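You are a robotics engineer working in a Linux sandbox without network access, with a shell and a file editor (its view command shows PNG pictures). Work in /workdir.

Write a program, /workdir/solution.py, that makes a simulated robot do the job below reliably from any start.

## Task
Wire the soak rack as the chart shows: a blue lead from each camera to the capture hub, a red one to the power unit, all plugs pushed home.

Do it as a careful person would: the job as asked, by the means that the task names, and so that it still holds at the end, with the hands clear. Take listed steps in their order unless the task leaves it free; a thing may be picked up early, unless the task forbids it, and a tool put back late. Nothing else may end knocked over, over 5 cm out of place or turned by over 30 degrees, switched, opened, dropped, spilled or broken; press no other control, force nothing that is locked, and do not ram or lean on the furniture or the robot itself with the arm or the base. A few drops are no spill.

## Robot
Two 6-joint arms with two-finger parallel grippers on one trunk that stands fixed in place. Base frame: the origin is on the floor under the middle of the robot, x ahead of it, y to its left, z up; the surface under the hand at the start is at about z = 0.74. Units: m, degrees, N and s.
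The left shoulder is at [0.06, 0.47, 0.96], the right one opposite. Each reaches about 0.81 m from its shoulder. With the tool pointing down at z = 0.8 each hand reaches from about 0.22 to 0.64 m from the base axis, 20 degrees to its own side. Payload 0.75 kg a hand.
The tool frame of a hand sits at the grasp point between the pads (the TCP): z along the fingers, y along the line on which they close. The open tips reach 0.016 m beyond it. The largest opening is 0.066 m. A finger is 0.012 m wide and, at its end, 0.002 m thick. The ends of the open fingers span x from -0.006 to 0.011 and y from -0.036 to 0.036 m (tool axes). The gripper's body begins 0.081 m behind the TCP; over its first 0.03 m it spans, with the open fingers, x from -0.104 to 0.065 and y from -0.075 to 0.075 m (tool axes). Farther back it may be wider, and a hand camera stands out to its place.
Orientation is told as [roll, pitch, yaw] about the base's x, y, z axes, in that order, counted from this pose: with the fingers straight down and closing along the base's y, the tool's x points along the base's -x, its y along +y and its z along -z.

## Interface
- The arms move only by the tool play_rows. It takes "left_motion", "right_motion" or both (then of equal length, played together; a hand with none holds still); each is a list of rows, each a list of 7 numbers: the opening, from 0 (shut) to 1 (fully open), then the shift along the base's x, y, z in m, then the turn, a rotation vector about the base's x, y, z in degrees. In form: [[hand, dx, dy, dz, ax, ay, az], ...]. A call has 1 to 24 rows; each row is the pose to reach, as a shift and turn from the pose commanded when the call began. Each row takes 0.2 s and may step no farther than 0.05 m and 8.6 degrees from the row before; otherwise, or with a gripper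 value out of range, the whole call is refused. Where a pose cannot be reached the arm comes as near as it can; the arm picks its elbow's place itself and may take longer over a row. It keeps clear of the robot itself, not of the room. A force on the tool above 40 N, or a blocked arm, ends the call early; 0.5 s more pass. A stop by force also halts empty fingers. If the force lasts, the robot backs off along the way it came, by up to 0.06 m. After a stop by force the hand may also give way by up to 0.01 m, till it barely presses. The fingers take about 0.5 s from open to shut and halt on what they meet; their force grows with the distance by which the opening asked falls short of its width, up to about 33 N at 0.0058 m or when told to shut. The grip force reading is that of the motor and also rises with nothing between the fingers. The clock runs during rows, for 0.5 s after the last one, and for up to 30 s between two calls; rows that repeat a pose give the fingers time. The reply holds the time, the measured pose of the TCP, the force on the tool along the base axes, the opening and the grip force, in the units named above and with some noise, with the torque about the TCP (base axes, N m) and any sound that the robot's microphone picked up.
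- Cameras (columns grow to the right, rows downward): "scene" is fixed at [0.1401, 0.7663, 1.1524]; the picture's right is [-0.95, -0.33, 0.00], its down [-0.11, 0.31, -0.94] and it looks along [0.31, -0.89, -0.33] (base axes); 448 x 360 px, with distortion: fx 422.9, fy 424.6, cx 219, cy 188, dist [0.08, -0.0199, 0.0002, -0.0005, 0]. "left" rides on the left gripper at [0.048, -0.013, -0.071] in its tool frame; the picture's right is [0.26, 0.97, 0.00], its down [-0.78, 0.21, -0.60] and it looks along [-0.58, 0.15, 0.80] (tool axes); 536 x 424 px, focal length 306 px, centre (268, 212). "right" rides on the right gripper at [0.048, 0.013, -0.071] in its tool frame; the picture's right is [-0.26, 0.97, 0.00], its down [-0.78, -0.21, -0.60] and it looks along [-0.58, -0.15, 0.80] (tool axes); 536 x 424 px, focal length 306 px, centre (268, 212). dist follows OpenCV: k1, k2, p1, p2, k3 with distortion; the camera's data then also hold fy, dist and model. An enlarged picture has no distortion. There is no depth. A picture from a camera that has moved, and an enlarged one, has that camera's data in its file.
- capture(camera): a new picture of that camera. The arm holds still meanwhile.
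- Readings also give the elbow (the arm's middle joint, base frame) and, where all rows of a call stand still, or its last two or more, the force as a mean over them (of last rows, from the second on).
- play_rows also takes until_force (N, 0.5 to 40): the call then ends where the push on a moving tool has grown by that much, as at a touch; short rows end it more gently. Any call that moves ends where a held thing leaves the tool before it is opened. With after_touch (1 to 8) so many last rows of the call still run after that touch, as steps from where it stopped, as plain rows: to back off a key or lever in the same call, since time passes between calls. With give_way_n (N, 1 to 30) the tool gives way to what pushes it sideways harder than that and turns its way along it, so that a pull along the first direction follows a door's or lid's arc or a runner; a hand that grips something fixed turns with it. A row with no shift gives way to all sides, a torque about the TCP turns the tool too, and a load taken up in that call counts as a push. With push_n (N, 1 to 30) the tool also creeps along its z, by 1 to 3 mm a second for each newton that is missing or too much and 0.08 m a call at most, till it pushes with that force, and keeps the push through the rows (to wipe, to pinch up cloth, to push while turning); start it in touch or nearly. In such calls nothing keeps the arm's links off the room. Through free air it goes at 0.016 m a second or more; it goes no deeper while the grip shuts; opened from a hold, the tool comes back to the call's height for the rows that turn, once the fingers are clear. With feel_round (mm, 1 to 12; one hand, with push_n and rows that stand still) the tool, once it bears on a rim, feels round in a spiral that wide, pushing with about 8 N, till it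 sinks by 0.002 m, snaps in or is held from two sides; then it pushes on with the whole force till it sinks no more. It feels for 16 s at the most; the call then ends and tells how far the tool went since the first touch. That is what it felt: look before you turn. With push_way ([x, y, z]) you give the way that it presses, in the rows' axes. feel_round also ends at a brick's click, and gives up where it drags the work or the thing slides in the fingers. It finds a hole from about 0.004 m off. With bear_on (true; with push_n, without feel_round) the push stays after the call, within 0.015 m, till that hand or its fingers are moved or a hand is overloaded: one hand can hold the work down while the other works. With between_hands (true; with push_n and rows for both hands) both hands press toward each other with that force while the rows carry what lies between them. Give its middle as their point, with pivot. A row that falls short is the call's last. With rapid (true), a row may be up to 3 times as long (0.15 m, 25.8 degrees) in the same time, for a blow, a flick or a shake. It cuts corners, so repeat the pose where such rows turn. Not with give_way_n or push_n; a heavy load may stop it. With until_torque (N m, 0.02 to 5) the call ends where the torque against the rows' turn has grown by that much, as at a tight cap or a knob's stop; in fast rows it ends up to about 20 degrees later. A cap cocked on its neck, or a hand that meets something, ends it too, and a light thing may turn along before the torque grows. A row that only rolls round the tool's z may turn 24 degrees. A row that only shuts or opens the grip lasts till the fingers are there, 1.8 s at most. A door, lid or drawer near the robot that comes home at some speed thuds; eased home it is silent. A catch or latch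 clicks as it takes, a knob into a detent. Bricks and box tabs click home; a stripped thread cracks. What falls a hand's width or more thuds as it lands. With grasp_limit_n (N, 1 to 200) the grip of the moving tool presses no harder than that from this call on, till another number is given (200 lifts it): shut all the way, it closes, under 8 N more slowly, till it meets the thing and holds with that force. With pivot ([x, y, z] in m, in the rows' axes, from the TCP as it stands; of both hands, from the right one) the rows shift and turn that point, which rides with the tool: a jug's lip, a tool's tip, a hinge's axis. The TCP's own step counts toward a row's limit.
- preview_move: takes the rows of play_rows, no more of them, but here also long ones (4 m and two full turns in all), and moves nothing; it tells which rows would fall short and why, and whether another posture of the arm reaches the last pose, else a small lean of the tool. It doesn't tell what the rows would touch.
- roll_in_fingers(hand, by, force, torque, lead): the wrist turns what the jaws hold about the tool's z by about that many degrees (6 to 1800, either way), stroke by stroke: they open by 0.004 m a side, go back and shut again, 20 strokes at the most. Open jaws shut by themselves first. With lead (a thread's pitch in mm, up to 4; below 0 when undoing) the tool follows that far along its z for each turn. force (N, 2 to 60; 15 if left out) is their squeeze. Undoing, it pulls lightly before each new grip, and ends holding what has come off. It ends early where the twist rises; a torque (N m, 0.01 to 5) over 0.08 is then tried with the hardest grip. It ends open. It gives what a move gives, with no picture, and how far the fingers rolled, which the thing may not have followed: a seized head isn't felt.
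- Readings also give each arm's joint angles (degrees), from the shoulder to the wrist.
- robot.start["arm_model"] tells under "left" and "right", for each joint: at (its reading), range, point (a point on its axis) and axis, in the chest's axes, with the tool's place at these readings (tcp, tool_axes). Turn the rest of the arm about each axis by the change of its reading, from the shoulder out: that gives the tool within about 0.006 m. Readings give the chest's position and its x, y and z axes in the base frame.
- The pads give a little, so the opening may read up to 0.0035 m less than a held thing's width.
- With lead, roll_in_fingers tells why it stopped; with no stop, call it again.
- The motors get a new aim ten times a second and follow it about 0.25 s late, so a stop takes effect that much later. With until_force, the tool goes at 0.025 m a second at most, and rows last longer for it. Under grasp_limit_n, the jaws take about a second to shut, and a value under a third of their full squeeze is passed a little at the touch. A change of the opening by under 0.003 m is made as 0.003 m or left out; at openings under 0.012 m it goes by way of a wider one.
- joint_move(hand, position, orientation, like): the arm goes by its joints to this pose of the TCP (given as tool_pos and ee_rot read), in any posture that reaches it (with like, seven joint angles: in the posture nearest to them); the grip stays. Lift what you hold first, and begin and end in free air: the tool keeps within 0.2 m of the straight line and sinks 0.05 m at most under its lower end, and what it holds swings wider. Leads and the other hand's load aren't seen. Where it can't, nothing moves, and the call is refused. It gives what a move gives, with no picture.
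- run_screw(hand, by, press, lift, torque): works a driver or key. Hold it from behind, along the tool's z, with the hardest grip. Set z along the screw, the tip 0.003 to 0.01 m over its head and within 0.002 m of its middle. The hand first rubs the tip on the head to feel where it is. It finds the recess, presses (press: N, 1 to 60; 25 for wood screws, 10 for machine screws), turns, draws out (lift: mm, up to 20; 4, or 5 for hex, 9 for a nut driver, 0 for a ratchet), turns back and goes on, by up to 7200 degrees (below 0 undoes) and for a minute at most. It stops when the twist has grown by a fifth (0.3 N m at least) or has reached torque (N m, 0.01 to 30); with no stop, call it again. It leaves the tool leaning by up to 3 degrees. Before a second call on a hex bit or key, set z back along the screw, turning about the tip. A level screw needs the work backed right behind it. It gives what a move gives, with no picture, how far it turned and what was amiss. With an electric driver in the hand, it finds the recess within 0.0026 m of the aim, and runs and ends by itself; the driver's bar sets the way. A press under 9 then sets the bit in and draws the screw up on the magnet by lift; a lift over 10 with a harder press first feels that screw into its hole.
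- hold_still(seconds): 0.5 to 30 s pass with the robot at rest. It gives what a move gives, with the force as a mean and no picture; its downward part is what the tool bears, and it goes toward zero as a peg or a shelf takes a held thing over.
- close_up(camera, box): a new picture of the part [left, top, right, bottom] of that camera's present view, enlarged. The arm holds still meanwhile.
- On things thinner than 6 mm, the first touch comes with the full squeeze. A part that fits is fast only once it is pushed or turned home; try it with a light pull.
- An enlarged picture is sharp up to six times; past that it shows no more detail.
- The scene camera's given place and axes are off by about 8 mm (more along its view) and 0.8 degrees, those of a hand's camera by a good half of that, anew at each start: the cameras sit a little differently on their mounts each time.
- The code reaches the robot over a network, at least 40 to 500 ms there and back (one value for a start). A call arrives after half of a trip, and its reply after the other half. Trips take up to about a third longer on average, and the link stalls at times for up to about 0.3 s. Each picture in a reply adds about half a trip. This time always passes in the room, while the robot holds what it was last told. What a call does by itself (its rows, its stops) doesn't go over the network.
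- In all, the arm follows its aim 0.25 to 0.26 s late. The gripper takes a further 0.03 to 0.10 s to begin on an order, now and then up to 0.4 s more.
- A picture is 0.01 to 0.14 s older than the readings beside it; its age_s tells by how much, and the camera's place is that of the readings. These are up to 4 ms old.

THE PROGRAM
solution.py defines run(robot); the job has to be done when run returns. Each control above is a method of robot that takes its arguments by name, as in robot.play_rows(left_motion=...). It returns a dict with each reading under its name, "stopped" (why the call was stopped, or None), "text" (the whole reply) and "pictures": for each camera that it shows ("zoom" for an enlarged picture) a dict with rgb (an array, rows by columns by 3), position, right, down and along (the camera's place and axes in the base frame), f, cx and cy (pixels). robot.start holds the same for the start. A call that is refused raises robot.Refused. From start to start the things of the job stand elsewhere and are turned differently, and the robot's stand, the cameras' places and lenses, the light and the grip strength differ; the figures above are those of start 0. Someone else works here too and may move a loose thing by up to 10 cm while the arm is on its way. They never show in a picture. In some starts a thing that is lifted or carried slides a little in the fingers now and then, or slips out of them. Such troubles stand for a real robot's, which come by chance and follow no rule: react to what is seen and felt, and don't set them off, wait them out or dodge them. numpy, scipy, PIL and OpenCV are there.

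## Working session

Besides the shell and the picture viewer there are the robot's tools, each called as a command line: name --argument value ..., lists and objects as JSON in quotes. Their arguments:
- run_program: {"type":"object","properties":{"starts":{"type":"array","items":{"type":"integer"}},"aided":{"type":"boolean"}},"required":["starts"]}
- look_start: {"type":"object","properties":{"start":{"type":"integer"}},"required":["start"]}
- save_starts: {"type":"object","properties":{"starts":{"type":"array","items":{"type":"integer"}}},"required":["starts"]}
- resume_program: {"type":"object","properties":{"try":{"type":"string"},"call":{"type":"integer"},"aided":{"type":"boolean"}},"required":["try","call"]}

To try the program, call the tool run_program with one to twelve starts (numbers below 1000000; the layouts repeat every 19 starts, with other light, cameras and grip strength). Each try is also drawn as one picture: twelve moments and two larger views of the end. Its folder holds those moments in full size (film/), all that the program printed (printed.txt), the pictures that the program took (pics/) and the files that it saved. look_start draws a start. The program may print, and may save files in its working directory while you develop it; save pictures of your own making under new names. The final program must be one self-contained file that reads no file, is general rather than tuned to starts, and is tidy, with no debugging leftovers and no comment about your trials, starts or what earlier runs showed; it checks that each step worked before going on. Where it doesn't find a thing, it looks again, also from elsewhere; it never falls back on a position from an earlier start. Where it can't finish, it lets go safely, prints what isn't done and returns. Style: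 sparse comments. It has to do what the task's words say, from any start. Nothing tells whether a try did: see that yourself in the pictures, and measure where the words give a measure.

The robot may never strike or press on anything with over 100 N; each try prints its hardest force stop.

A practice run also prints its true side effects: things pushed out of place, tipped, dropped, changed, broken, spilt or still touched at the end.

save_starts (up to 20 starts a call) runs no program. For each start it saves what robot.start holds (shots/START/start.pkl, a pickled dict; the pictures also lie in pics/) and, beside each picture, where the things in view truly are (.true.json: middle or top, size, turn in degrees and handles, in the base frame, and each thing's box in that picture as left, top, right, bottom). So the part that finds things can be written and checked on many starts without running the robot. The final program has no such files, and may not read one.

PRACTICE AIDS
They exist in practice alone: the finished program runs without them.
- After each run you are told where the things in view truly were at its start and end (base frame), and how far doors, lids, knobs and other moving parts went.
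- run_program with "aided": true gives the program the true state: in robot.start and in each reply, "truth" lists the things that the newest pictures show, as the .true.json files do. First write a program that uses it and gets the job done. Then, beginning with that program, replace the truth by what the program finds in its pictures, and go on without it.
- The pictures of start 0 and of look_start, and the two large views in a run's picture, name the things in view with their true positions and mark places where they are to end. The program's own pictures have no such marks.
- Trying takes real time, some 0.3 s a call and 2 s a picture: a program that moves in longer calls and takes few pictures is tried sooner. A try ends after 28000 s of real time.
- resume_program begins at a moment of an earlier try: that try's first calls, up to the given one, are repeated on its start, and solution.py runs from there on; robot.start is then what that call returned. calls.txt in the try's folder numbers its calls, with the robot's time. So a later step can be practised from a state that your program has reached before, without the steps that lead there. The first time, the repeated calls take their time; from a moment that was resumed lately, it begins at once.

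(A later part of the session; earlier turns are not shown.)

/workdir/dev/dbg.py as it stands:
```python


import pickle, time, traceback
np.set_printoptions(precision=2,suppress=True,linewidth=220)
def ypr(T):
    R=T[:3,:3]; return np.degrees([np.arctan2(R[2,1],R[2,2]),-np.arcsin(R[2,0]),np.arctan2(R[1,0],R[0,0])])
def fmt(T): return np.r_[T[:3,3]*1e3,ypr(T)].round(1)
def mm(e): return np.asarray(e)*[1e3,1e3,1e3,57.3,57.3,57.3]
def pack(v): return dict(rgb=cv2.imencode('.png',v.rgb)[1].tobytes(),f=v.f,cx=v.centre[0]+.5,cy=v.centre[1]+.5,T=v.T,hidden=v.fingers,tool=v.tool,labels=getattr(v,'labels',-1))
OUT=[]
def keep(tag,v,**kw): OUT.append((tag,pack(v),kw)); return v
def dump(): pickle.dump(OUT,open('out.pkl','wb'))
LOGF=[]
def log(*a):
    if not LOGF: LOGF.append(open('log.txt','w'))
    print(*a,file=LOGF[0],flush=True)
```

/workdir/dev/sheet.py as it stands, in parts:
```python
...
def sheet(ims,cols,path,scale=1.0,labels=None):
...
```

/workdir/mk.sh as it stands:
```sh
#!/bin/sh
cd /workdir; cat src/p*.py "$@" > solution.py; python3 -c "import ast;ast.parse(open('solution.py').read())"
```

View /workdir/v/b.png

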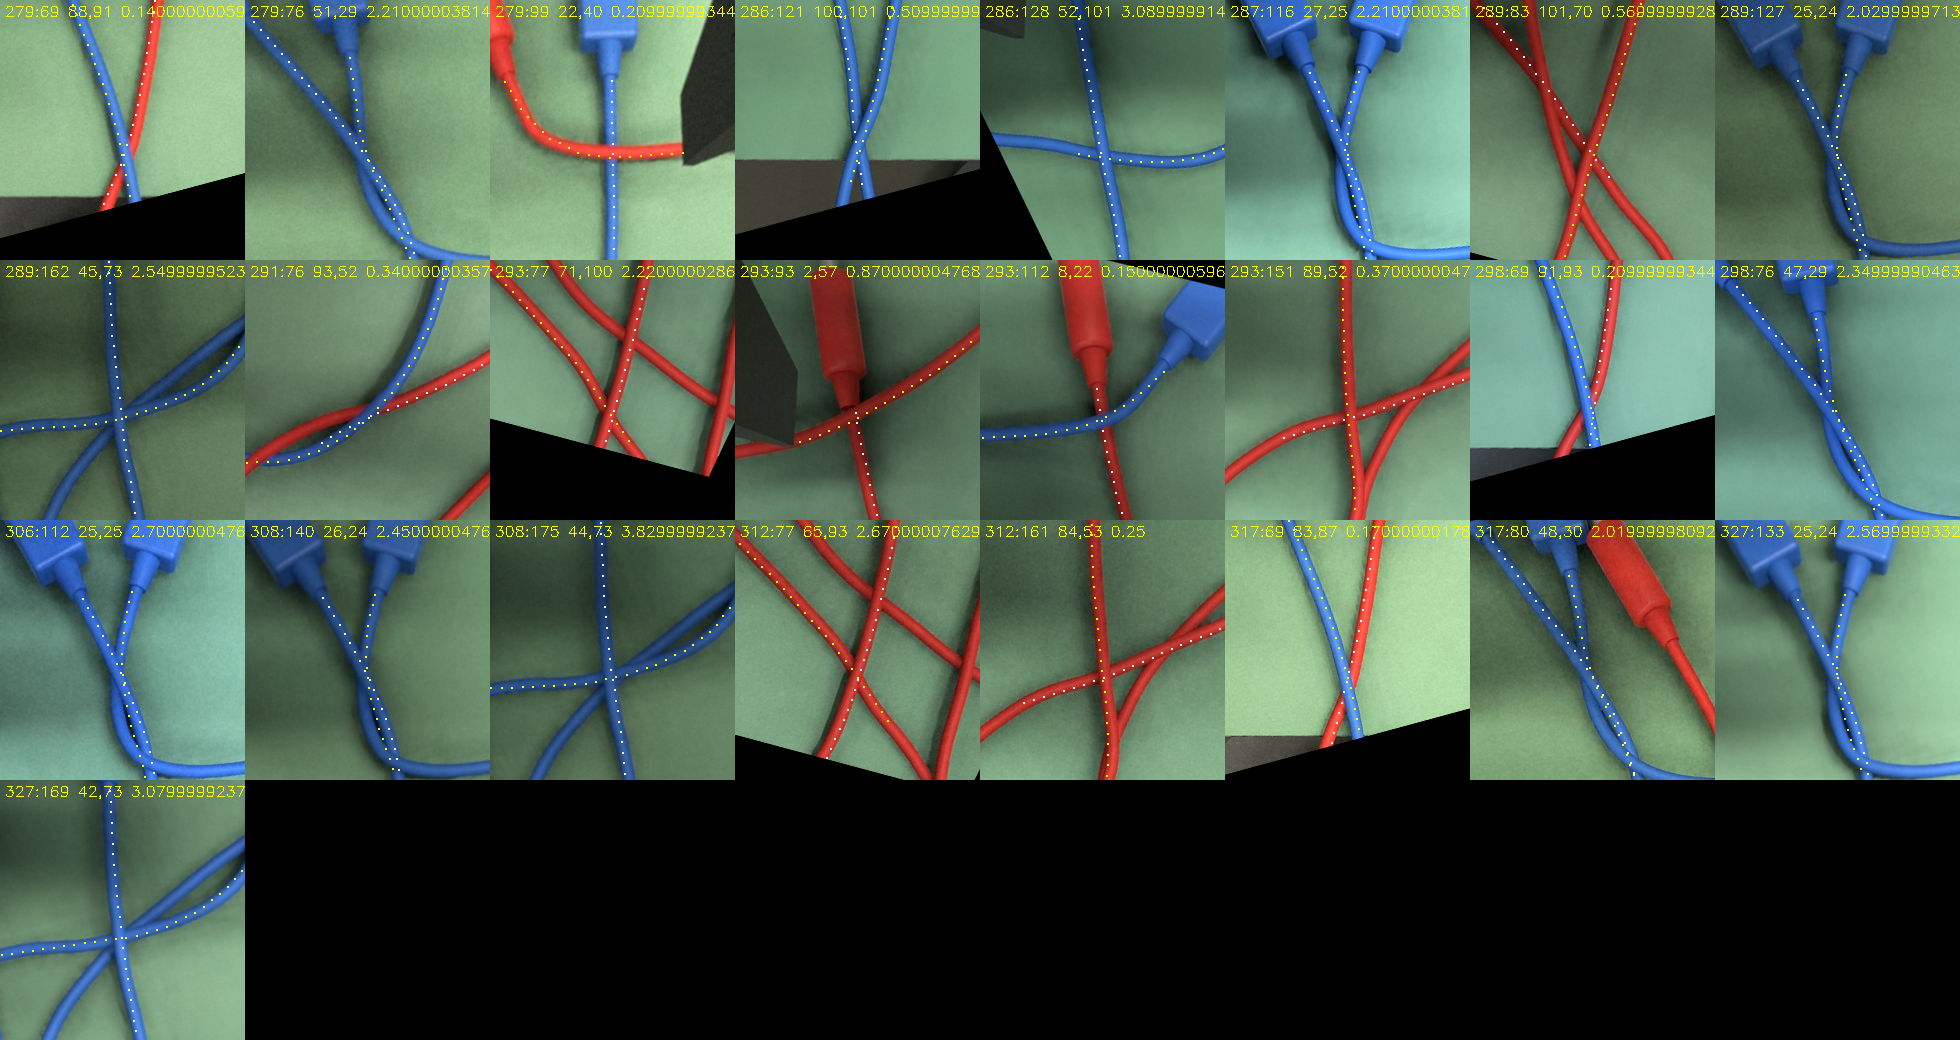

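```bash
cd /workdir/runs; grep -n -B9 -A6 "STOP" 050_start327/log.txt | cut -c1-260; echo; grep -n -B16 -A14 "blocked" 050_start317/log.txt | cut -c1-200
```

```text
108-  at [ 0.75  0.34 -0.28 -0.05 -0.04 -0.16] 0.0
109-  closed 0.0148
110-== tidy blue plug [-51.9 251.4   4.1   2.3   0.2 -22.2] [-170.  263.    5.    0.   -0.    0.] t 549.5 pic 58
111-  close [-52.  251.3   3.4  -0.6  -1.4 -22.3] 0.98 True
112-  room 10.6 5.1 0
113-  hold left -10 0 0 False
114-  grip -14 30 10.6
115-  hover [-0.4 -0.1  2.2 -0.3  2.   0. ] 1.0
116-  at [ 1.01 -0.39 -0.02 -0.1  -0.25 -0.79] 0.0
117:      STOP stopped in row 1 (left hand): the force on the tool passed its limit at 40 N (the readings are from after the stop); the commanded pose is now the measured one [-65.3 256.7  18.3 179.8  10.  158. ] [-2.2, 0.2, 0.2]
118-  FAILED Failed('the left arm stopped in row 1 (left hand): the force on the tool passed its limit at 40 N (the readings are from after the stop); the commanded pose is now the measured one') 
119-      anchor left [ 0.05  1.72 -0.05  0.21 -0.16  0.06] None
120-== tidy blue plug [-166.8  213.1    4.3    0.5   -0.4   -9.8] [-170.  217.    5.    0.   -0.    0.] t 573.7 pic 62
121-  close [-166.3  213.2    2.8    0.3    0.6  -10.1] 0.98 True
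122-== tidy blue plug [-51.9 251.    4.6   0.2   0.6 -22.3] [-170.  263.    5.    0.   -0.    0.] t 576.4 pic 64
123-  close [-52.  250.8   3.3  -0.6  -0.5 -22.7] 0.98 True
--
424-  crossing blue plug for camera A (np.int64(42), np.int64(73)) 3.08
425-== uncover blue plug for camera A [-168.9  309.7    4.3    1.6    1.     1.1] [-150.   230.2    5.     0.    -0.     0. ] t 1401.1 pic 170
426-  close [-170.2  309.4    3.9    0.3    4.7    1.5] 0.99 True
427-  room 18.0 26.6 0
428-  hold left -10 0 0 False
429-  grip -14 30 18.0
430-  hover [-0.2 -0.3  1.1 -0.6  1.8  0.1] 1.0
431-  at [-0.81 -0.16 -0.11  0.02  0.15 -0.16] 0.0
432-  closed 0.0148
433:      STOP out of reach, approached as far as the arm can: row 1 (row 1: the arm can't take that pose from this posture; short by 0.0 m and 3.0 degrees)
434-right_tool_pos: [0.3249, -0. [-159.9  229.5   25.8 -179.3   17.8 -179. ] [3.1, -1.9, -0.4]
435-  FAILED Failed('the left arm fell short') 
436-      anchor left [ 0.26  1.35  0.61 -0.26 -0.19  0.17] None
437-  close [-161.7  259.8    3.6    1.1    3.9   -5.6] 0.98 True
438-  room 5.3 8.7 0
439-  plan ('left', np.float64(-11.088509520007033))

284-  home [-1.8 -0.2 -0.  -0.   0.   0.1] 0.12
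285-  home [ 0.8 -0.   0.   0.1 -0.1  0. ] 1.0
286-  home [ -1.9   0.9  -0.2  -0.2   0.  -13.2] 0.99
287-  home [ 0.5  0.  -0.1 -0.1 -0.  -0.6] 0.99
288-== blue plug for camera D [ -1.9 -87.1  32.1  -0.2   0.  -13.2] t 1250.1 pic 142
289-  close [ -1.8 -87.2  31.7  -0.7   1.4 -13.2] 0.98 False
290-  plan ('right', np.float64(-20.639103059769845))
291-  grip -14 30 21.1
292-  hover [-0.5  0.2  1.1 -0.   1.2  0.1] 0.98
293-  at [-0.36 -0.53  0.24 -0.2   0.18 -0.02] 0.0
294-  closed 0.015
295-    push 3 [ 9.63  1.57 -0.46] [-0.04 -0.1   0.29] [2.7, 8.2, 4.0] False
296-    push 6.5 [10.41  1.42 -0.4 ] [-0.03 -0.6   0.19] [-22.8, -14.0, 4.9] False
297-    push 10 [10.69  1.36 -0.55] [-0.12 -0.7   0.35] [-19.0, -4.5, 6.6] False
298-    push 14 [10.89  1.26 -0.65] [-0.22 -0.7   0.61] [-20.7, -2.1, 7.1] False
299-    push 17 [11.29  1.29 -0.85] [-0.31 -0.7   0.58] [-26.0, -2.7, 7.8] False
300:      STOP stopped in row 4 (right hand): the arm was blocked; the commanded pose is now the measured one [-16.4 -86.2  44.5 179.7  22.5 179.4] [3.8, 5.1, 3.9]
301-    slack [10.29  1.49 -0.56]
302-      anchor right [-0.2   2.1   0.18  0.3  -0.21 -0.51] None
303-  home [ 0.2  0.4 -0.1  0.   0.1 -0.2] 1.0
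304-== blue plug for hub port 4 [  0.6 189.1  32.1   0.4   0.4  -0. ] t 1291.5 pic 146
305-  leaning [  4.4 191.3   8.    0.   -0.    0. ] 0.0 0.08
306-  close [  3.8 189.1  32.    0.7   0.4  -0.2] 0.08 False
307-  moved blue plug for hub port 4 [-21.  189.1   5.    0.   -0.    0. ] [-102.2   79.8    4.9   -0.     0.1  -49.2] 1.0
308-  close [-102.5   80.1    4.1    1.7    0.7  -49.1] 0.99 True
309-  room 22.0 3.6 0
310-  plan ('left', np.float64(-21.314715858667846))
311-  grip -14 30 22.0
312-  hover [ 0.4  0.2  0.8 -1.9 -0.8  0.1] 1.0
313-  at [-0.04 -0.27 -0.21  0.06 -0.15  0.15] 0.0
314-  closed 0.0147
```

```bash
cd /workdir; ./mk.sh dev/dbg.py; cp -r src src_051
```

```text
(no output)
```

run_program --starts '[285,288,290,292,294,295,296,278,280,281,282,283]'

```text
start 285: the program ran to its end; ended at 1783 s after 1160 calls; force stops 1, the hardest at 40 N; side effects: none; picture: runs/051_start285/film.png
truly, at the start (base frame, m): data lead middle [0.278, 0.262, 0.742]; data plug middle [0.391, 0.294, 0.745], turned -85.0 degrees; data plug middle [0.393, 0.246, 0.745], turned -86.0 degrees; data lead middle [0.304, 0.198, 0.743]; data plug middle [0.42, 0.201, 0.745], turned -100.0 degrees; data plug middle [0.412, 0.154, 0.745], turned -101.0 degrees; data lead middle [0.298, 0.092, 0.742]; data plug middle [0.414, 0.105, 0.745], turned -96.0 degrees; data plug middle [0.409, 0.057, 0.745], turned -96.0 degrees; data lead middle [0.352, -0.014, 0.742]; data plug middle [0.464, 0.018, 0.745], turned -86.0 degrees; data plug middle [0.467, -0.03, 0.745], turned -86.0 degrees; power lead middle [0.311, -0.1, 0.742]; power plug middle [0.426, -0.081, 0.746], turned -92.0 degrees; power plug middle [0.424, -0.129, 0.746], turned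 -92.0 degrees; power lead middle [0.289, -0.199, 0.742]
truly, at the end (base frame, m): data lead middle [0.408, 0.109, 0.756]; data plug middle [0.519, 0.163, 0.772], turned -90.0 degrees; data plug middle [0.519, 0.062, 0.772], turned -90.0 degrees; data lead middle [0.426, 0.115, 0.757]; data plug middle [0.519, 0.231, 0.772], turned -90.0 degrees; data plug middle [0.519, -0.008, 0.772], turned -90.0 degrees; data lead middle [0.435, 0.061, 0.755]; data plug middle [0.519, 0.197, 0.772], turned -90.0 degrees; data plug middle [0.519, -0.078, 0.772], turned -90.0 degrees; data lead middle [0.435, -0.008, 0.753]; data plug middle [0.519, 0.129, 0.772], turned -90.0 degrees; data plug middle [0.519, -0.148, 0.772], turned -90.0 degrees; power lead middle [0.436, -0.109, 0.754]; power plug middle [0.519, 0.028, 0.772], turned -90.0 degrees; power lead middle [0.434, -0.178, 0.755]; power plug middle [0.519, -0.042, 0.772], turned -91.0 degrees
All the plugs are home.

start 288: the program ran to its end; ended at 1787 s after 1169 calls; force stops 0; side effects: none; picture: runs/051_start288/film.png
truly, at the start (base frame, m): data lead middle [0.384, 0.301, 0.742]; data plug middle [0.495, 0.335, 0.745], turned -85.0 degrees; data plug middle [0.499, 0.287, 0.745], turned -85.0 degrees; data lead middle [0.374, 0.225, 0.742]; data plug middle [0.49, 0.229, 0.745], turned -100.0 degrees; data plug middle [0.482, 0.182, 0.745], turned -100.0 degrees; data lead middle [0.297, 0.104, 0.743]; data plug middle [0.418, 0.087, 0.745], turned -110.0 degrees; data plug middle [0.39, 0.043, 0.745], turned -106.0 degrees; data lead middle [0.364, 0.049, 0.742]; data plug middle [0.48, 0.039, 0.745], turned -107.0 degrees; data plug middle [0.466, -0.007, 0.745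], turned -107.0 degrees; power lead middle [0.357, -0.121, 0.743]; power plug middle [0.459, -0.065, 0.746], turned -71.0 degrees; power plug middle [0.472, -0.109, 0.746], turned -79.0 degrees; power lead middle [0.336, -0.178, 0.743]
truly, at the end (base frame, m): data lead middle [0.408, 0.11, 0.756]; data plug middle [0.519, 0.163, 0.772], turned -90.0 degrees; data plug middle [0.519, 0.062, 0.772], turned -90.0 degrees; data lead middle [0.425, 0.114, 0.756]; data plug middle [0.519, 0.231, 0.772], turned -90.0 degrees; data plug middle [0.519, -0.008, 0.772], turned -90.0 degrees; data lead middle [0.434, 0.06, 0.756]; data plug middle [0.519, 0.197, 0.772], turned -90.0 degrees; data plug middle [0.519, -0.078, 0.772], turned -90.0 degrees; data lead middle [0.435, -0.009, 0.754]; data plug middle [0.519, 0.129, 0.772], turned -90.0 degrees; data plug middle [0.519, -0.148, 0.772], turned -90.0 degrees; power lead middle [0.435, -0.112, 0.754]; power plug middle [0.519, 0.028, 0.772], turned -90.0 degrees; power plug middle [0.519, -0.249, 0.772], turned -90.0 degrees; power lead middle [0.434, -0.179, 0.756]
All the plugs are home.

start 290: the program ran to its end; ended at 1825 s after 1127 calls; force stops 1, the hardest at 40 N; side effects: none; picture: runs/051_start290/film.png
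truly, at the start (base frame, m): data lead middle [0.269, 0.266, 0.742]; data plug middle [0.385, 0.251, 0.745], turned -109.0 degrees; data plug middle [0.369, 0.206, 0.745], turned -109.0 degrees; data lead middle [0.372, 0.105, 0.743]; data plug middle [0.477, 0.154, 0.745], turned -75.0 degrees; data plug middle [0.489, 0.108, 0.745], turned -76.0 degrees; data lead middle [0.367, 0.044, 0.742]; data plug middle [0.481, 0.064, 0.745], turned -88.0 degrees; data plug middle [0.48, 0.017, 0.745], turned -94.0 degrees; data lead middle [0.352, -0.082, 0.742]; data plug middle [0.463, -0.045, 0.745], turned -84.0 degrees; data plug middle [0.468, -0.093, 0.745], turned -84.0 degrees; power lead middle [0.341, -0.189, 0.742]; power plug middle [0.449, -0.141, 0.746], turned -74.0 degrees; power plug middle [0.453, -0.186, 0.746], turned -91.0 degrees; power lead middle [0.301, -0.247, 0.743]
truly, at the end (base frame, m): data lead middle [0.408, 0.059, 0.756]; data plug middle [0.519, 0.113, 0.772], turned -90.0 degrees; data plug middle [0.519, 0.012, 0.772], turned -90.0 degrees; data lead middle [0.425, 0.064, 0.755]; data plug middle [0.519, 0.181, 0.772], turned -90.0 degrees; data plug middle [0.519, -0.058, 0.772], turned -90.0 degrees; data lead middle [0.434, 0.007, 0.754]; data plug middle [0.519, 0.147, 0.772], turned -90.0 degrees; data plug middle [0.519, -0.128, 0.772], turned -90.0 degrees; data lead middle [0.436, -0.061, 0.755]; data plug middle [0.519, 0.079, 0.772], turned -90.0 degrees; data plug middle [0.519, -0.198, 0.772], turned -90.0 degrees; power lead middle [0.434, -0.158, 0.756]; power plug middle [0.519, -0.022, 0.772], turned -90.0 degrees; power plug middle [0.519, -0.299, 0.772], turned -90.0 degrees; power lead middle [0.433, -0.23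, 0.756]
All the plugs are home.

start 292: the program ran to its end; ended at 1830 s after 1126 calls; force stops 1, the hardest at 40 N; side effects: none; picture: runs/051_start292/film.png
truly, at the start (base frame, m): data lead middle [0.297, 0.265, 0.743]; data plug middle [0.379, 0.349, 0.745], turned -56.0 degrees; data plug middle [0.405, 0.307, 0.745], turned -55.0 degrees; data lead middle [0.368, 0.238, 0.743]; data plug middle [0.484, 0.247, 0.745], turned -99.0 degrees; data plug middle [0.477, 0.199, 0.745], turned -99.0 degrees; data lead middle [0.357, 0.139, 0.742]; data plug middle [0.473, 0.149, 0.745], turned -97.0 degrees; data plug middle [0.467, 0.101, 0.745], turned -97.0 degrees; data lead middle [0.323, 0.034, 0.742]; data plug middle [0.438, 0.055, 0.745], turned -92.0 degrees; data plug middle [0.436, 0.007, 0.745], turned -92.0 degrees; power lead middle [0.349, -0.091, 0.742]; power plug middle [0.449, -0.031, 0.746], turned -71.0 degrees; power plug middle [0.464, -0.076, 0.746], turned -76.0 degrees; power lead middle [0.324, -0.134, 0.743]
truly, at the end (base frame, m): data lead middle [0.408, 0.159, 0.756]; data plug middle [0.519, 0.213, 0.772], turned -90.0 degrees; data plug middle [0.519, 0.112, 0.772], turned -90.0 degrees; data lead middle [0.424, 0.161, 0.755]; data plug middle [0.519, 0.281, 0.772], turned -90.0 degrees; data plug middle [0.519, 0.042, 0.772], turned -90.0 degrees; data lead middle [0.435, 0.111, 0.756]; data plug middle [0.519, 0.247, 0.772], turned -90.0 degrees; data plug middle [0.519, -0.028, 0.772], turned -90.0 degrees; data lead middle [0.435, 0.04, 0.754]; data plug middle [0.519, 0.179, 0.772], turned -90.0 degrees; data plug middle [0.519, -0.098, 0.772], turned -90.0 degrees; power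 lead middle [0.434, -0.06, 0.754]; power plug middle [0.519, 0.078, 0.772], turned -90.0 degrees; power plug middle [0.519, -0.199, 0.772], turned -91.0 degrees; power lead middle [0.434, -0.128, 0.756]
All the plugs are home.

start 294: the program ran to its end; ended at 2002 s after 1156 calls; force stops 0; side effects: none; picture: runs/051_start294/film.png
truly, at the start (base frame, m): data lead middle [0.331, 0.314, 0.742]; data plug middle [0.438, 0.36, 0.745], turned -79.0 degrees; data plug middle [0.447, 0.313, 0.745], turned -79.0 degrees; data lead middle [0.363, 0.228, 0.742]; data plug middle [0.471, 0.269, 0.745], turned -81.0 degrees; data plug middle [0.479, 0.221, 0.745], turned -81.0 degrees; data lead middle [0.349, 0.134, 0.742]; data plug middle [0.46, 0.168, 0.745], turned -85.0 degrees; data plug middle [0.464, 0.12, 0.745], turned -85.0 degrees; data lead middle [0.37, 0.009, 0.743]; data plug middle [0.467, 0.075, 0.745], turned -66.0 degrees; data plug middle [0.484, 0.03, 0.745], turned -69.0 degrees; power lead middle [0.374, -0.062, 0.743]; power plug middle [0.489, -0.049, 0.746], turned -90.0 degrees; power plug middle [0.487, -0.097, 0.746], turned -97.0 degrees; power lead middle [0.329, -0.192, 0.742]
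truly, at the end (base frame, m): data lead middle [0.408, 0.159, 0.756]; data plug middle [0.519, 0.213, 0.772], turned -90.0 degrees; data plug middle [0.519, 0.112, 0.772], turned -90.0 degrees; data lead middle [0.424, 0.163, 0.755]; data plug middle [0.519, 0.281, 0.772], turned -90.0 degrees; data plug middle [0.519, 0.042, 0.772], turned -90.0 degrees; data lead middle [0.436, 0.112, 0.756]; data plug middle [0.519, 0.247, 0.772], turned -90.0 degrees; data plug middle [0.519, -0.028, 0.772], turned -90.0 degrees; data lead middle [0.435, 0.041, 0.753]; data plug middle [0.519, 0.179, 0.772], turned -90.0 degrees; data plug middle [0.519, -0.098, 0.772], turned -90.0 degrees; power lead middle [0.434, -0.062, 0.754]; power plug middle [0.519, 0.078, 0.772], turned -90.0 degrees; power plug middle [0.519, -0.199, 0.772], turned -91.0 degrees; power lead middle [0.433, -0.129, 0.756]
All the plugs are home.

start 295: the program ran to its end; ended at 1677 s after 1083 calls; force stops 0; side effects: none; picture: runs/051_start295/film.png
truly, at the start (base frame, m): data lead middle [0.301, 0.379, 0.742]; data plug middle [0.416, 0.399, 0.745], turned -92.0 degrees; data plug middle [0.414, 0.351, 0.745], turned -92.0 degrees; data lead middle [0.273, 0.205, 0.742]; data plug middle [0.363, 0.279, 0.745], turned -63.0 degrees; data plug middle [0.385, 0.236, 0.745], turned -63.0 degrees; data lead middle [0.37, 0.202, 0.745]; data plug middle [0.485, 0.199, 0.745], turned -105.0 degrees; data plug middle [0.473, 0.152, 0.745], turned -105.0 degrees; data lead middle [0.371, 0.079, 0.742]; data plug middle [0.479, 0.097, 0.745], turned -81.0 degrees; data plug middle [0.487, 0.05, 0.745], turned -81.0 degrees; power lead middle [0.309, 0.034, 0.742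]; power plug middle [0.42, 0.044, 0.746], turned -96.0 degrees; power plug middle [0.423, -0.002, 0.746], turned -99.0 degrees; power lead middle [0.325, -0.026, 0.744]
truly, at the end (base frame, m): data lead middle [0.408, 0.209, 0.756]; data plug middle [0.519, 0.263, 0.772], turned -90.0 degrees; data plug middle [0.519, 0.162, 0.772], turned -90.0 degrees; data lead middle [0.424, 0.212, 0.756]; data plug middle [0.519, 0.331, 0.772], turned -90.0 degrees; data plug middle [0.519, 0.092, 0.772], turned -90.0 degrees; data lead middle [0.432, 0.158, 0.757]; data plug middle [0.519, 0.297, 0.772], turned -90.0 degrees; data plug middle [0.519, 0.022, 0.772], turned -90.0 degrees; data lead middle [0.435, 0.097, 0.754]; data plug middle [0.519, 0.229, 0.772], turned -90.0 degrees; power lead middle [0.434, -0.009, 0.754]; power plug middle [0.519, 0.128, 0.772], turned -90.0 degrees; power lead middle [0.434, -0.083, 0.757]; power plug middle [0.519, 0.058, 0.772], turned -89.0 degrees; power plug middle [0.519, -0.217, 0.772], turned -90.0 degrees
All the plugs are home.

start 296: the program ran to its end; ended at 1992 s after 1273 calls; force stops 3, the hardest at 40 N; side effects: none; picture: runs/051_start296/film.png
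truly, at the start (base frame, m): data lead middle [0.39, 0.381, 0.742]; data plug middle [0.506, 0.371, 0.745], turned -107.0 degrees; data plug middle [0.492, 0.325, 0.745], turned -107.0 degrees; data lead middle [0.288, 0.169, 0.743]; data plug middle [0.385, 0.237, 0.745], turned -68.0 degrees; data plug middle [0.4, 0.191, 0.745], turned -70.0 degrees; data lead middle [0.33, 0.117, 0.743]; data plug middle [0.442, 0.147, 0.745], turned -87.0 degrees; data plug middle [0.445, 0.099, 0.745], turned -88.0 degrees; data lead middle [0.37, 0.042, 0.743]; data plug middle [0.486, 0.061, 0.745], turned -94.0 degrees; data plug middle [0.481, 0.013, 0.745], turned -95.0 degrees; power lead middle [0.369, -0.014, 0.743]; power plug middle [0.482, -0.028, 0.746], turned -102.0 degrees; power plug middle [0.472, -0.073, 0.746], turned -109.0 degrees; power lead middle [0.361, -0.178, 0.742]
truly, at the end (base frame, m): data lead middle [0.408, 0.16, 0.756]; data plug middle [0.519, 0.213, 0.772], turned -90.0 degrees; data plug middle [0.519, 0.112, 0.772], turned -90.0 degrees; data lead middle [0.424, 0.163, 0.756]; data plug middle [0.519, 0.281, 0.772], turned -90.0 degrees; data plug middle [0.519, 0.042, 0.772], turned -90.0 degrees; data lead middle [0.434, 0.114, 0.754]; data plug middle [0.519, 0.247, 0.771], turned -90.0 degrees; data plug middle [0.519, -0.028, 0.772], turned -90.0 degrees; data lead middle [0.438, 0.037, 0.753]; data plug middle [0.519, 0.179, 0.772], turned -90.0 degrees; data plug middle [0.519, -0.098, 0.772], turned -90.0 degrees; power lead middle [0.437, -0.064, 0.755]; power plug middle [0.519, 0.078, 0.772], turned -89.0 degrees; power plug middle [0.519, -0.199, 0.772], turned -90.0 degrees; power lead middle [0.434, -0.128, 0.755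]
Trouble with the red plug for camera A: the left arm stopped in row 3 (left hand): the force on the tool passed its limit at 40 N (the readings are from after the stop); the commanded pose is now the measured one
All the plugs are home.

start 278: the program ran to its end; ended at 1876 s after 1138 calls; force stops 2, the hardest at 40 N; side effects: none; picture: runs/051_start278/film.png
truly, at the start (base frame, m): data lead middle [0.323, 0.335, 0.743]; data plug middle [0.432, 0.375, 0.745], turned -82.0 degrees; data plug middle [0.44, 0.328, 0.745], turned -82.0 degrees; data lead middle [0.295, 0.289, 0.743]; data plug middle [0.407, 0.245, 0.745], turned -116.0 degrees; data plug middle [0.375, 0.211, 0.745], turned -125.0 degrees; data lead middle [0.339, 0.187, 0.742]; data plug middle [0.447, 0.144, 0.745], turned -123.0 degrees; data plug middle [0.421, 0.104, 0.745], turned -123.0 degrees; data lead middle [0.339, 0.047, 0.742]; data plug middle [0.455, 0.057, 0.745], turned -97.0 degrees; data plug middle [0.449, 0.009, 0.745], turned -97.0 degrees; power lead middle [0.355, -0.024, 0.742]; power plug middle [0.472, -0.031, 0.746], turned -105.0 degrees; power plug middle [0.459, -0.077, 0.746], turned -105.0 degrees; power lead middle [0.319, -0.21, 0.742]
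truly, at the end (base frame, m): data lead middle [0.419, 0.174, 0.762]; data plug middle [0.519, 0.213, 0.772], turned -90.0 degrees; data plug middle [0.519, 0.112, 0.772], turned -90.0 degrees; data lead middle [0.439, 0.152, 0.76]; data plug middle [0.519, 0.281, 0.772], turned -90.0 degrees; data plug middle [0.519, 0.042, 0.772], turned -90.0 degrees; data lead middle [0.436, 0.112, 0.755]; data plug middle [0.519, 0.247, 0.772], turned -90.0 degrees; data plug middle [0.519, -0.028, 0.772], turned -90.0 degrees; data lead middle [0.435, 0.04, 0.753]; data plug middle [0.519, 0.179, 0.772], turned -90.0 degrees; data plug middle [0.519, -0.098, 0.772], turned -90.0 degrees; power lead middle [0.434, -0.06, 0.754]; power plug middle [0.519, 0.078, 0.772], turned -89.0 degrees; power plug middle [0.519, -0.199, 0.772], turned -90.0 degrees; power lead middle [0.433, -0.129, 0.756]
Trouble with the blue plug for hub port 1: the left arm stopped in row 1 (left hand): the force on the tool passed its limit at 40 N (the readings are from after the stop); the commanded pose is now the measured one
All the plugs are home.

start 280: the program ran to its end; ended at 66 s after 30 calls; force stops 0; side effects: none; picture: runs/051_start280/film.png
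truly, at the start (base frame, m): data lead middle [0.379, 0.209, 0.742]; data plug middle [0.492, 0.236, 0.745], turned -88.0 degrees; data plug middle [0.493, 0.188, 0.745], turned -88.0 degrees; data lead middle [0.31, 0.084, 0.742]; data plug middle [0.388, 0.167, 0.745], turned -67.0 degrees; data plug middle [0.42, 0.128, 0.745], turned -59.0 degrees; data lead middle [0.309, 0.057, 0.745]; data plug middle [0.427, 0.07, 0.745], turned -96.0 degrees; data plug middle [0.417, 0.022, 0.745], turned -93.0 degrees; data lead middle [0.335, -0.049, 0.742]; data plug middle [0.446, -0.014, 0.745], turned -84.0 degrees; data plug middle [0.45, -0.062, 0.745], turned -84.0 degrees; power lead middle [0.373, -0.123, 0.742]; power plug middle [0.489, -0.136, 0.746], turned -108.0 degrees; power plug middle [0.473, -0.181, 0.746], turned -108.0 degrees; power lead middle [0.263, -0.199, 0.742]
truly, at the end (base frame, m): data lead middle [0.379, 0.209, 0.742]; data plug middle [0.492, 0.236, 0.745], turned -88.0 degrees; data plug middle [0.493, 0.188, 0.745], turned -88.0 degrees; data lead middle [0.31, 0.084, 0.742]; data plug middle [0.388, 0.167, 0.745], turned -67.0 degrees; data plug middle [0.42, 0.128, 0.745], turned -59.0 degrees; data lead middle [0.309, 0.057, 0.745]; data plug middle [0.427, 0.07, 0.745], turned -96.0 degrees; data plug middle [0.417, 0.022, 0.745], turned -93.0 degrees; data lead middle [0.335, -0.049, 0.742]; data plug middle [0.446, -0.014, 0.745], turned -84.0 degrees; data plug middle [0.45, -0.062, 0.745], turned -84.0 degrees; power lead middle [0.373, -0.123, 0.742]; power plug middle [0.489, -0.136, 0.746], turned -108.0 degrees; power plug middle [0.473, -0.181, 0.746], turned -108.0 degrees; power lead middle [0.263, -0.199,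 0.742]
Trouble with the job: the labels on the rack were not made out
Not done: the wiring

start 281: the program ran to its end; ended at 2058 s after 1100 calls; force stops 1, the hardest at 40 N; side effects: none; picture: runs/051_start281/film.png
truly, at the start (base frame, m): data lead middle [0.316, 0.289, 0.742]; data plug middle [0.421, 0.34, 0.745], turned -74.0 degrees; data plug middle [0.431, 0.294, 0.745], turned -83.0 degrees; data lead middle [0.3, 0.239, 0.743]; data plug middle [0.415, 0.241, 0.745], turned -99.0 degrees; data plug middle [0.408, 0.193, 0.745], turned -98.0 degrees; data lead middle [0.349, 0.153, 0.742]; data plug middle [0.466, 0.152, 0.745], turned -102.0 degrees; data plug middle [0.455, 0.105, 0.745], turned -102.0 degrees; data lead middle [0.335, 0.008, 0.742]; data plug middle [0.439, 0.061, 0.745], turned -75.0 degrees; data plug middle [0.451, 0.014, 0.745], turned -75.0 degrees; power lead middle [0.32, -0.101, 0.742]; power plug middle [0.413, -0.034, 0.746], turned -66.0 degrees; power plug middle [0.435, -0.076, 0.746], turned -66.0 degrees; power lead middle [0.315, -0.149, 0.744]
truly, at the end (base frame, m): data lead middle [0.408, 0.159, 0.756]; data plug middle [0.519, 0.213, 0.772], turned -90.0 degrees; data plug middle [0.519, 0.112, 0.772], turned -90.0 degrees; data lead middle [0.424, 0.162, 0.756]; data plug middle [0.519, 0.281, 0.772], turned -90.0 degrees; data plug middle [0.519, 0.042, 0.772], turned -90.0 degrees; data lead middle [0.435, 0.112, 0.756]; data plug middle [0.519, 0.247, 0.772], turned -90.0 degrees; data plug middle [0.519, -0.028, 0.772], turned -90.0 degrees; data lead middle [0.435, 0.041, 0.753]; data plug middle [0.519, 0.179, 0.772], turned -90.0 degrees; data plug middle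 [0.519, -0.098, 0.772], turned -90.0 degrees; power lead middle [0.435, -0.064, 0.755]; power plug middle [0.519, 0.078, 0.772], turned -89.0 degrees; power plug middle [0.519, -0.199, 0.772], turned -90.0 degrees; power lead middle [0.433, -0.129, 0.756]
All the plugs are home.

start 282: the program ran to its end; ended at 1949 s after 1052 calls; force stops 1, the hardest at 40 N; side effects: none; picture: runs/051_start282/film.png
truly, at the start (base frame, m): data lead middle [0.366, 0.392, 0.742]; data plug middle [0.482, 0.39, 0.745], turned -103.0 degrees; data plug middle [0.472, 0.343, 0.745], turned -103.0 degrees; data lead middle [0.309, 0.214, 0.742]; data plug middle [0.412, 0.268, 0.745], turned -74.0 degrees; data plug middle [0.425, 0.221, 0.745], turned -74.0 degrees; data lead middle [0.341, 0.143, 0.742]; data plug middle [0.451, 0.181, 0.745], turned -83.0 degrees; data plug middle [0.457, 0.133, 0.745], turned -83.0 degrees; data lead middle [0.309, 0.027, 0.742]; data plug middle [0.422, 0.057, 0.745], turned -87.0 degrees; data plug middle [0.424, 0.009, 0.745], turned -87.0 degrees; power lead middle [0.359, -0.067, 0.742]; power plug middle [0.471, -0.035, 0.746], turned -86.0 degrees; power plug middle [0.475, -0.083, 0.746], turned -86.0 degrees; power lead middle [0.289, -0.162, 0.742]
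truly, at the end (base frame, m): data lead middle [0.408, 0.16, 0.756]; data plug middle [0.519, 0.213, 0.772], turned -90.0 degrees; data plug middle [0.519, 0.112, 0.772], turned -90.0 degrees; data lead middle [0.424, 0.162, 0.756]; data plug middle [0.519, 0.281, 0.772], turned -90.0 degrees; data plug middle [0.519, 0.042, 0.772], turned -90.0 degrees; data lead middle [0.435, 0.111, 0.757]; data plug middle [0.519, 0.247, 0.772], turned -90.0 degrees; data plug middle [0.519, -0.028, 0.772], turned -90.0 degrees; data lead middle [0.435, 0.041, 0.754]; data plug middle [0.519, 0.179, 0.772], turned -90.0 degrees; data plug middle [0.519, -0.098, 0.772], turned -90.0 degrees; power lead middle [0.434, -0.059, 0.754]; power plug middle [0.519, 0.078, 0.772], turned -90.0 degrees; power plug middle [0.519, -0.199, 0.772], turned -90.0 degrees; power lead middle [0.434, -0.129, 0.755]
All the plugs are home.

start 283: the program ran to its end; ended at 1734 s after 1155 calls; force stops 1, the hardest at 40 N; side effects: none; picture: runs/051_start283/film.png
truly, at the start (base frame, m): data lead middle [0.362, 0.377, 0.742]; data plug middle [0.477, 0.357, 0.745], turned -112.0 degrees; data plug middle [0.459, 0.313, 0.745], turned -112.0 degrees; data lead middle [0.273, 0.139, 0.742]; data plug middle [0.38, 0.184, 0.745], turned -79.0 degrees; data plug middle [0.389, 0.137, 0.745], turned -79.0 degrees; data lead middle [0.368, 0.164, 0.743]; data plug middle [0.483, 0.179, 0.745], turned -98.0 degrees; data plug middle [0.476, 0.132, 0.745], turned -98.0 degrees; data lead middle [0.31, 0.041, 0.742]; data plug middle [0.425, 0.064, 0.745], turned -91.0 degrees; data plug middle [0.424, 0.016, 0.745], turned -91.0 degrees; power lead middle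 [0.333, -0.024, 0.742]; power plug middle [0.45, -0.026, 0.746], turned -103.0 degrees; power plug middle [0.439, -0.073, 0.746], turned -103.0 degrees; power lead middle [0.333, -0.13, 0.742]
truly, at the end (base frame, m): data lead middle [0.408, 0.16, 0.756]; data plug middle [0.519, 0.213, 0.772], turned -90.0 degrees; data plug middle [0.519, 0.112, 0.772], turned -90.0 degrees; data lead middle [0.436, 0.112, 0.756]; data plug middle [0.519, 0.247, 0.772], turned -90.0 degrees; data plug middle [0.519, -0.028, 0.772], turned -90.0 degrees; data lead middle [0.424, 0.161, 0.755]; data plug middle [0.519, 0.281, 0.772], turned -90.0 degrees; data plug middle [0.519, 0.042, 0.772], turned -90.0 degrees; data lead middle [0.435, 0.04, 0.754]; data plug middle [0.519, 0.179, 0.772], turned -90.0 degrees; data plug middle [0.519, -0.098, 0.772], turned -90.0 degrees; power lead middle [0.434, -0.059, 0.754]; power plug middle [0.519, 0.078, 0.772], turned -89.0 degrees; power plug middle [0.519, -0.199, 0.772], turned -91.0 degrees; power lead middle [0.433, -0.129, 0.756]
All the plugs are home.
```

```bash
cd /workdir; cat runs/051_start280/calls.txt | cut -c1-150; ls runs/051_start280/pics | grep png; cat src/p2_bench.py | cut -c1-150; cd dev; python3 - <<'E'
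from lib import *
F=sorted(glob.glob('/workdir/runs/051_start280/pics/*.png'))
sheet([cv2.imread(f)[...,::-1] for f in F],4,'/workdir/v/a.png',0.9,[f[-14:] for f in F])
E
```

```text
1 3.9 s play_rows
2 5.0 s joint_move
3 8.6 s play_rows
4 9.8 s joint_move
5 13.5 s play_rows
6 13.8 s capture
7 17.7 s capture
8 21.4 s play_rows
9 21.6 s capture
10 25.5 s play_rows
11 25.8 s capture
12 30.4 s play_rows
13 30.7 s capture
14 35.5 s play_rows
15 35.7 s capture
16 37.4 s play_rows
17 41.2 s play_rows
18 41.5 s capture
19 44.5 s play_rows
20 44.8 s capture
21 47.6 s play_rows
22 47.9 s capture
23 50.8 s play_rows
24 51.1 s capture
25 54.8 s play_rows
26 55.2 s capture
27 58.2 s play_rows
28 58.5 s capture
29 64.0 s play_rows
30 65.5 s play_rows
000_left.png
000_right.png
000_scene.png
007_left.png
009_left.png
012_left.png
014_left.png
017_left.png
020_left.png
024_left.png
026_left.png
029_left.png
031_left.png
034_left.png
036_left.png
# The bench and its labels

SOCKET_Z = 0.0323
BOX_TOP = SOCKET_Z + 0.0344
BOX_Y = {"blue": 0.240, "red": -0.240}
PORT_PITCH = 0.034
BAY_PITCH = 0.070
CAMERAS = "ABCD"
BOXES = np.array([[[0, -0.32, 0], [0.09, 0.32, BOX_TOP]], [[0.015, -0.135, 0], [0.09, 0.135, 0.112]]])

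GLYPH_HEIGHT = 32
GLYPH_WIDTHS = {"1": 22, "2": 22, "3": 22, "4": 25, "A": 31, "B": 29, "C": 30, "D": 29,
                "DATA": 114, "POWER": 163, "CAPTURE": 210, "HUB": 94, "UNIT": 92}
GLYPH_BITS = (
    "eNqNlj3O3DYQhkegEbkwzAsESx/hA9JsESyv5HRbCCKDFClzBPsmUZ3mu0CAsEsZIhUNMJy8Q1Jeaf/gBR7sH8n5"
    "e2dEtZAZgfZkjEBkTmAGE+AHLwcI/z9j9OS0H9h4xdaP7LwGhgtZzuQ+JXImUTFpyDapZPKYTDHRMgfjeAHeWIZP"
    "Bf4lMkMgSzQsox8izk3GY6NX2XlVnB9KJnJ5XGxqmDSGStbByrmOvxRXuGKzyya5NEYbifQCPJEFztPAnhTQwPyD"
    "KF498Qgrox+T9iaO3sILhz1M+o9HOSJCBiq6v5PquZH/WNKLj4yPiBIpQeDyEQnAx0/E2RAHi8WGMkA6iCMohhz/"
    "LsWBm/UIVJDT+qWdq7jZqfYUP3ld8vWcrCvIZUAuw+w4FugAuawgnzgquIQ8tpyaWN2BcVSfg2Z4D3OIL9ugs9TM"
    "ERVobUbtrJAa5pr+/0nWyh7Zixpks0A0i4IeVFReLYMfPHzKj2ItYrzbqnq5ZS4N+Ab/RF+wY5PN2Jrgf9StTovE"
    "hWKQxPkjkiy5uIf4vTI9QOISIPBioWsTRrGV9MbeIPZcaRnZv74DB4AjlCwAWDgiVOhC9umuK8cnBHkgtwDqyOcE"
    "yqmu0U1G0D7HekYN0oIRDOUIf89E7wHdY+pIHTo3OZme7FsRG/uYWGIqtVdc1dQmJksuoC8g9xlgziAmgF7ZxeR6"
    "TEONqfchlZ6/95hM6Z6/85jnPERKD5g6swJjJPdbxOmhI+0p4wSR3JSOmuJbnyx62ydRJ5lv0EQWbUwN0Ys93/bH"
    "Tkuu68hG9MhGt6rpqMqD1PLVhapfYZG6CQFkyV0grjpqmqp1MJd6oBY4V2wEW/dgFRxysVPPSrUGw3qO4q4l1d+t"
    "nFPkf6xbWk1Da8jY/Dpepexl02+847+Sx3CaVDidN0zy27hsOWxov6nGmfzpY9PD4aZUzH9udH1Bc5LaT3fIlURJ"
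    "ZXxnYZkVBzdyrLOQf8VY+qUYHgo0MiMjJ0jpHelYp1Sfn1UbZjtDF3U9Q+uMSRvyRRNXs1NhdiqZnUljfo6LCjI/"
    "N6G+odZ/h1Yn3eqkeg+iqGo3V9Brufed9F/Y959pjzlfxSD9q7Z6Gkrr832+P8CHdX7wbU/maUiYE53hlrnjkHv3"
    "Kv3YetIAjZ4c4U7t/v6avoH5wTyrM0J8erL33HV87Pr90PQkz6sAIkjbmbnJy6lzfcey/XdZI4+2lfqsArHjLfPN"
    "2Hlp9utd7oYfvpRZ5lmnzredrkXL5aJltWr5tQiGfwa+6hnLDkOuWtr3kv1L/Cz37M+4s6Fnd8x7ao/vufTwNPiq"
    "+7fQ8JHefe8e2Km8/l3aFfDb+KjDm23deaNPW+t2d1ZJnZd7dW61rnc112v6DCe6+MlrsZk7qSM6Ci/Ht3RnbhX3"
    "BJl/Z9zxVqYHSF0wm0HE/S83vcndD+h6n17vf6Nvc4EXvhNzy5Paxu2u4l+/8/r83+xPndhzWvv6Qbxfr36d7Prk"
    "sfWZvGAURTybcrvimDoYQvuhrdxqdHtWi+PGbu73z3szq9h/P9/cdeZ+AbmGh1rTa52t9sWGh5OU+zn/AwV3U0Q=")


def load_stencils():
    bits = np.unpackbits(np.frombuffer(zlib.decompress(base64.b64decode(GLYPH_BITS)), np.uint8))
    sheet = bits.reshape(-1, GLYPH_HEIGHT).T
    cuts = np.cumsum(list(GLYPH_WIDTHS.values()))[:-1]
    shapes = dict(zip(GLYPH_WIDTHS, np.split(sheet, cuts, axis=1)))
    shapes["slot"] = np.pad(np.zeros((26, 61)), 3, constant_values=1)
    shapes["jack"] = np.abs(np.hypot(*(np.mgrid[:32, :32] - 15.5)) - 14.4) < 1.6
    return {name: np.pad(shape.astype(np.float32), 7) for name, shape in shapes.items()}


def port_y(colour, number):
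    return BOX_Y[colour] + (2.5 - number) * PORT_PITCH


def bay_y(camera, colour=None):
    side = {"blue": 0.5, "red": -0.5, None: 0}[colour]
    return (1.5 - CAMERAS.index(camera)) * BAY_PITCH + side * PORT_PITCH


def list_labels():
    """Each label's stencil name, its centre, and its steps for one stencil pixel."""
    labels = []

    def front(name, y, above, height):
        e = height / GLYPH_HEIGHT
        labels.append((name, *np.array([[0, y, SOCKET_Z + above], [0, -e, 0], [0, 0, -e]])))

    def top(name, y, x, height):
        e = height / GLYPH_HEIGHT
        labels.append((name, *np.array([[x, y, BOX_TOP], [0, -e, 0], [-e, 0, 0]])))

    for colour, shape, height in (("blue", "slot", 0.0071), ("red", "jack", 0.0079)):
        for number, aside in zip(range(1, 5), (-0.0002, 0.0002, 0.0002, 0.0001)):
            y = port_y(colour, number)
            front(str(number), y + aside, 0.0211, 0.0134)
            top(str(number), y + aside, 0.0143, 0.0163)
            front(shape, y, 0, height)
        for camera in CAMERAS:
            front(shape, bay_y(camera, colour), 0, height)
    for camera in CAMERAS:
        front(camera, bay_y(camera), 0.0231, 0.0133)
        top(camera, bay_y(camera), 0.0124, 0.0163)
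        front("DATA", bay_y(camera, "blue"), -0.01685, 0.0059)
        front("POWER", bay_y(camera, "red"), -0.01685, 0.0046)
    top("CAPTURE", BOX_Y["blue"] + 0.0190, 0.0504, 0.0113)
    top("HUB", BOX_Y["blue"] - 0.0396, 0.0504, 0.0113)
    top("POWER", BOX_Y["red"] + 0.0230, 0.0505, 0.0130)
    top("UNIT", BOX_Y["red"] - 0.0350, 0.0505, 0.0133)
    return labels


STENCILS = load_stencils()
LABELS = list_labels()


def label_scores(view, white, label, reach):
    """How well a label matches at each shift from where it is expected."""
    name, centre, across, down = label
    stencil = STENCILS[name]
    h, w = stencil.shape
    frame = np.array([[0, 0], [w, 0], [w, h], [0, h]]) - 0.5
    corners = centre + np.outer(frame[:, 0] - (w - 1) / 2, across)
    corners += np.outer(frame[:, 1] - (h - 1) / 2, down)
    if view.local(corners)[:, 2].min() < 0.02:
        return None
    px = view.project(corners)
    lo, hi = np.floor(px.min(0)).astype(int), np.ceil(px.max(0)).astype(int) + 1
    a, b = np.maximum(lo - reach, 0), np.minimum(hi + reach, view.size)
    area = cv2.contourArea(px.astype(np.float32), True)
    if (b - a < hi - lo + 2).any() or area < 7 * norm(np.diff(px[:3], axis=0), axis=1).max():
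        return None
    fine = 3 if area < 6000 else 1
    H = cv2.getPerspectiveTransform(frame.astype(np.float32),
                                    ((px - lo + 0.5) * fine - 0.5).astype(np.float32))
    size = tuple(int(v) for v in hi - lo)
    both = cv2.warpPerspective(np.dstack([stencil, np.ones_like(stencil)]), H,
                               (size[0] * fine, size[1] * fine))
    both = cv2.resize(both, size, interpolation=cv2.INTER_AREA)
    scores = cv2.matchTemplate(white[a[1]:b[1], a[0]:b[0]],
                               cv2.GaussianBlur(both[..., 0], (0, 0), 0.7), cv2.TM_CCOEFF_NORMED,
                               mask=(both[..., 1] > 0.5).astype(np.float32))
    scores[~(np.abs(scores) < 1.001)] = 0
    out = np.zeros((2 * reach + 1,) * 2, np.float32)
    x, y = a - lo + reach
    out[y:y + scores.shape[0], x:x + scores.shape[1]] = scores
    return out


def peak(scores):
    """Place of the best score from the middle, to a fraction of a pixel, and that score."""
    y, x = np.unravel_index(np.argmax(scores), scores.shape)
    n = np.pad(scores, 1)[y:y + 3, x:x + 3].astype(float)
    slope = np.array([n[1, 2] - n[1, 0], n[2, 1] - n[0, 1]]) / 2
    mixed = (n[2, 2] + n[0, 0] - n[0, 2] - n[2, 0]) / 4
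    bend = np.array([[n[1, 2] + n[1, 0] - 2 * n[1, 1], mixed],
                     [mixed, n[2, 1] + n[0, 1] - 2 * n[1, 1]]])
    if (n == 0).any() or np.linalg.det(bend) < 1e-9:
        return np.zeros(2), 0
    step = np.clip(np.linalg.solve(bend, slope), -1, 1)
    return np.array([x, y]) - step - (len(scores) - 1) / 2, n[1, 1]


def fit_camera(view, points, pixels, expected, spread):
    """Moves the view's camera to fit; returns the errors and the fit's normal equations."""
    prior = np.linalg.inv(spread)
    for soft in (20, 8, 3, 1.5, 1, 1, 1):
        slopes = view.slopes(points)
        J = -np.concatenate([slopes, np.cross((points - view.T[:3, 3])[:, None], slopes)], 2)
        error = pixels - view.project(points)
        weight = 1 / (1 + (norm(error, axis=1) / soft) ** 2) / 0.35 ** 2
        info = np.einsum("n,nia,nib->ab", weight, J, J)
        pull = np.einsum("n,nia,ni->a", weight, J, error)
        step = np.linalg.solve(info + prior, pull + prior @ twist(expected, view.T))
        view.T = moved(view.T, step)
    return norm(error, axis=1), info, pull - info @ step


def find_labels(view, spread):
    """Corrects the view's camera pose, known within the covariance spread, on the labels."""
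    expected = view.T
    white = cv2.GaussianBlur(view.rgb.min(2).astype(np.float32), (0, 0), 0.5)
    distance = max(0.08, norm(view.T[[0, 2], 3] - [0, SOCKET_Z]))
    doubt = np.sqrt(np.diag(spread))
    reach = int(np.clip(2.5 * view.f * np.hypot(doubt[:3].max() / distance, doubt[3:].max()), 8, 60))
    if reach > 16:
        maps = [(label, label_scores(view, white, label, reach)) for label in LABELS
                if label[0] not in ("slot", "jack")]
        maps = [(label, m) for label, m in maps if m is not None]
        if len(maps) < 3:
            return 0, None, None
        votes = sum(cv2.dilate(np.clip(m - 0.5, 0, 1) ** 2, np.ones((17, 17))) for _, m in maps)
        y, x = np.unravel_index(np.argmax(cv2.GaussianBlur(votes, (0, 0), 3)), votes.shape)
        window = np.zeros_like(votes)
        window[max(0, y - 12):y + 13, max(0, x - 12):x + 13] = 1
        hits = [(label[1], *peak(m * window)) for label, m in maps]
        hits = [(point, view.project(point) + shift) for point, shift, s in hits if s > 0.68]
        if len(hits) < 3:
            return 0, None, None
        fit_camera(view, *map(np.array, zip(*hits)), expected, spread)
    for near in (min(reach, 12), 4):
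        hits = []
        for label in LABELS:
            scores = label_scores(view, white, label, near)
            shift, score = (None, 0) if scores is None else peak(scores)
            if score > (0.66 if label[0] in ("slot", "jack") else 0.8):
                hits.append((label[1], view.project(label[1]) + shift))
        if not hits:
            view.T = expected
            return 0, None, None
        errors, info, pull = fit_camera(view, *map(np.array, zip(*hits)), expected, spread)
    return int((errors < 1.5).sum()), info, pull
```

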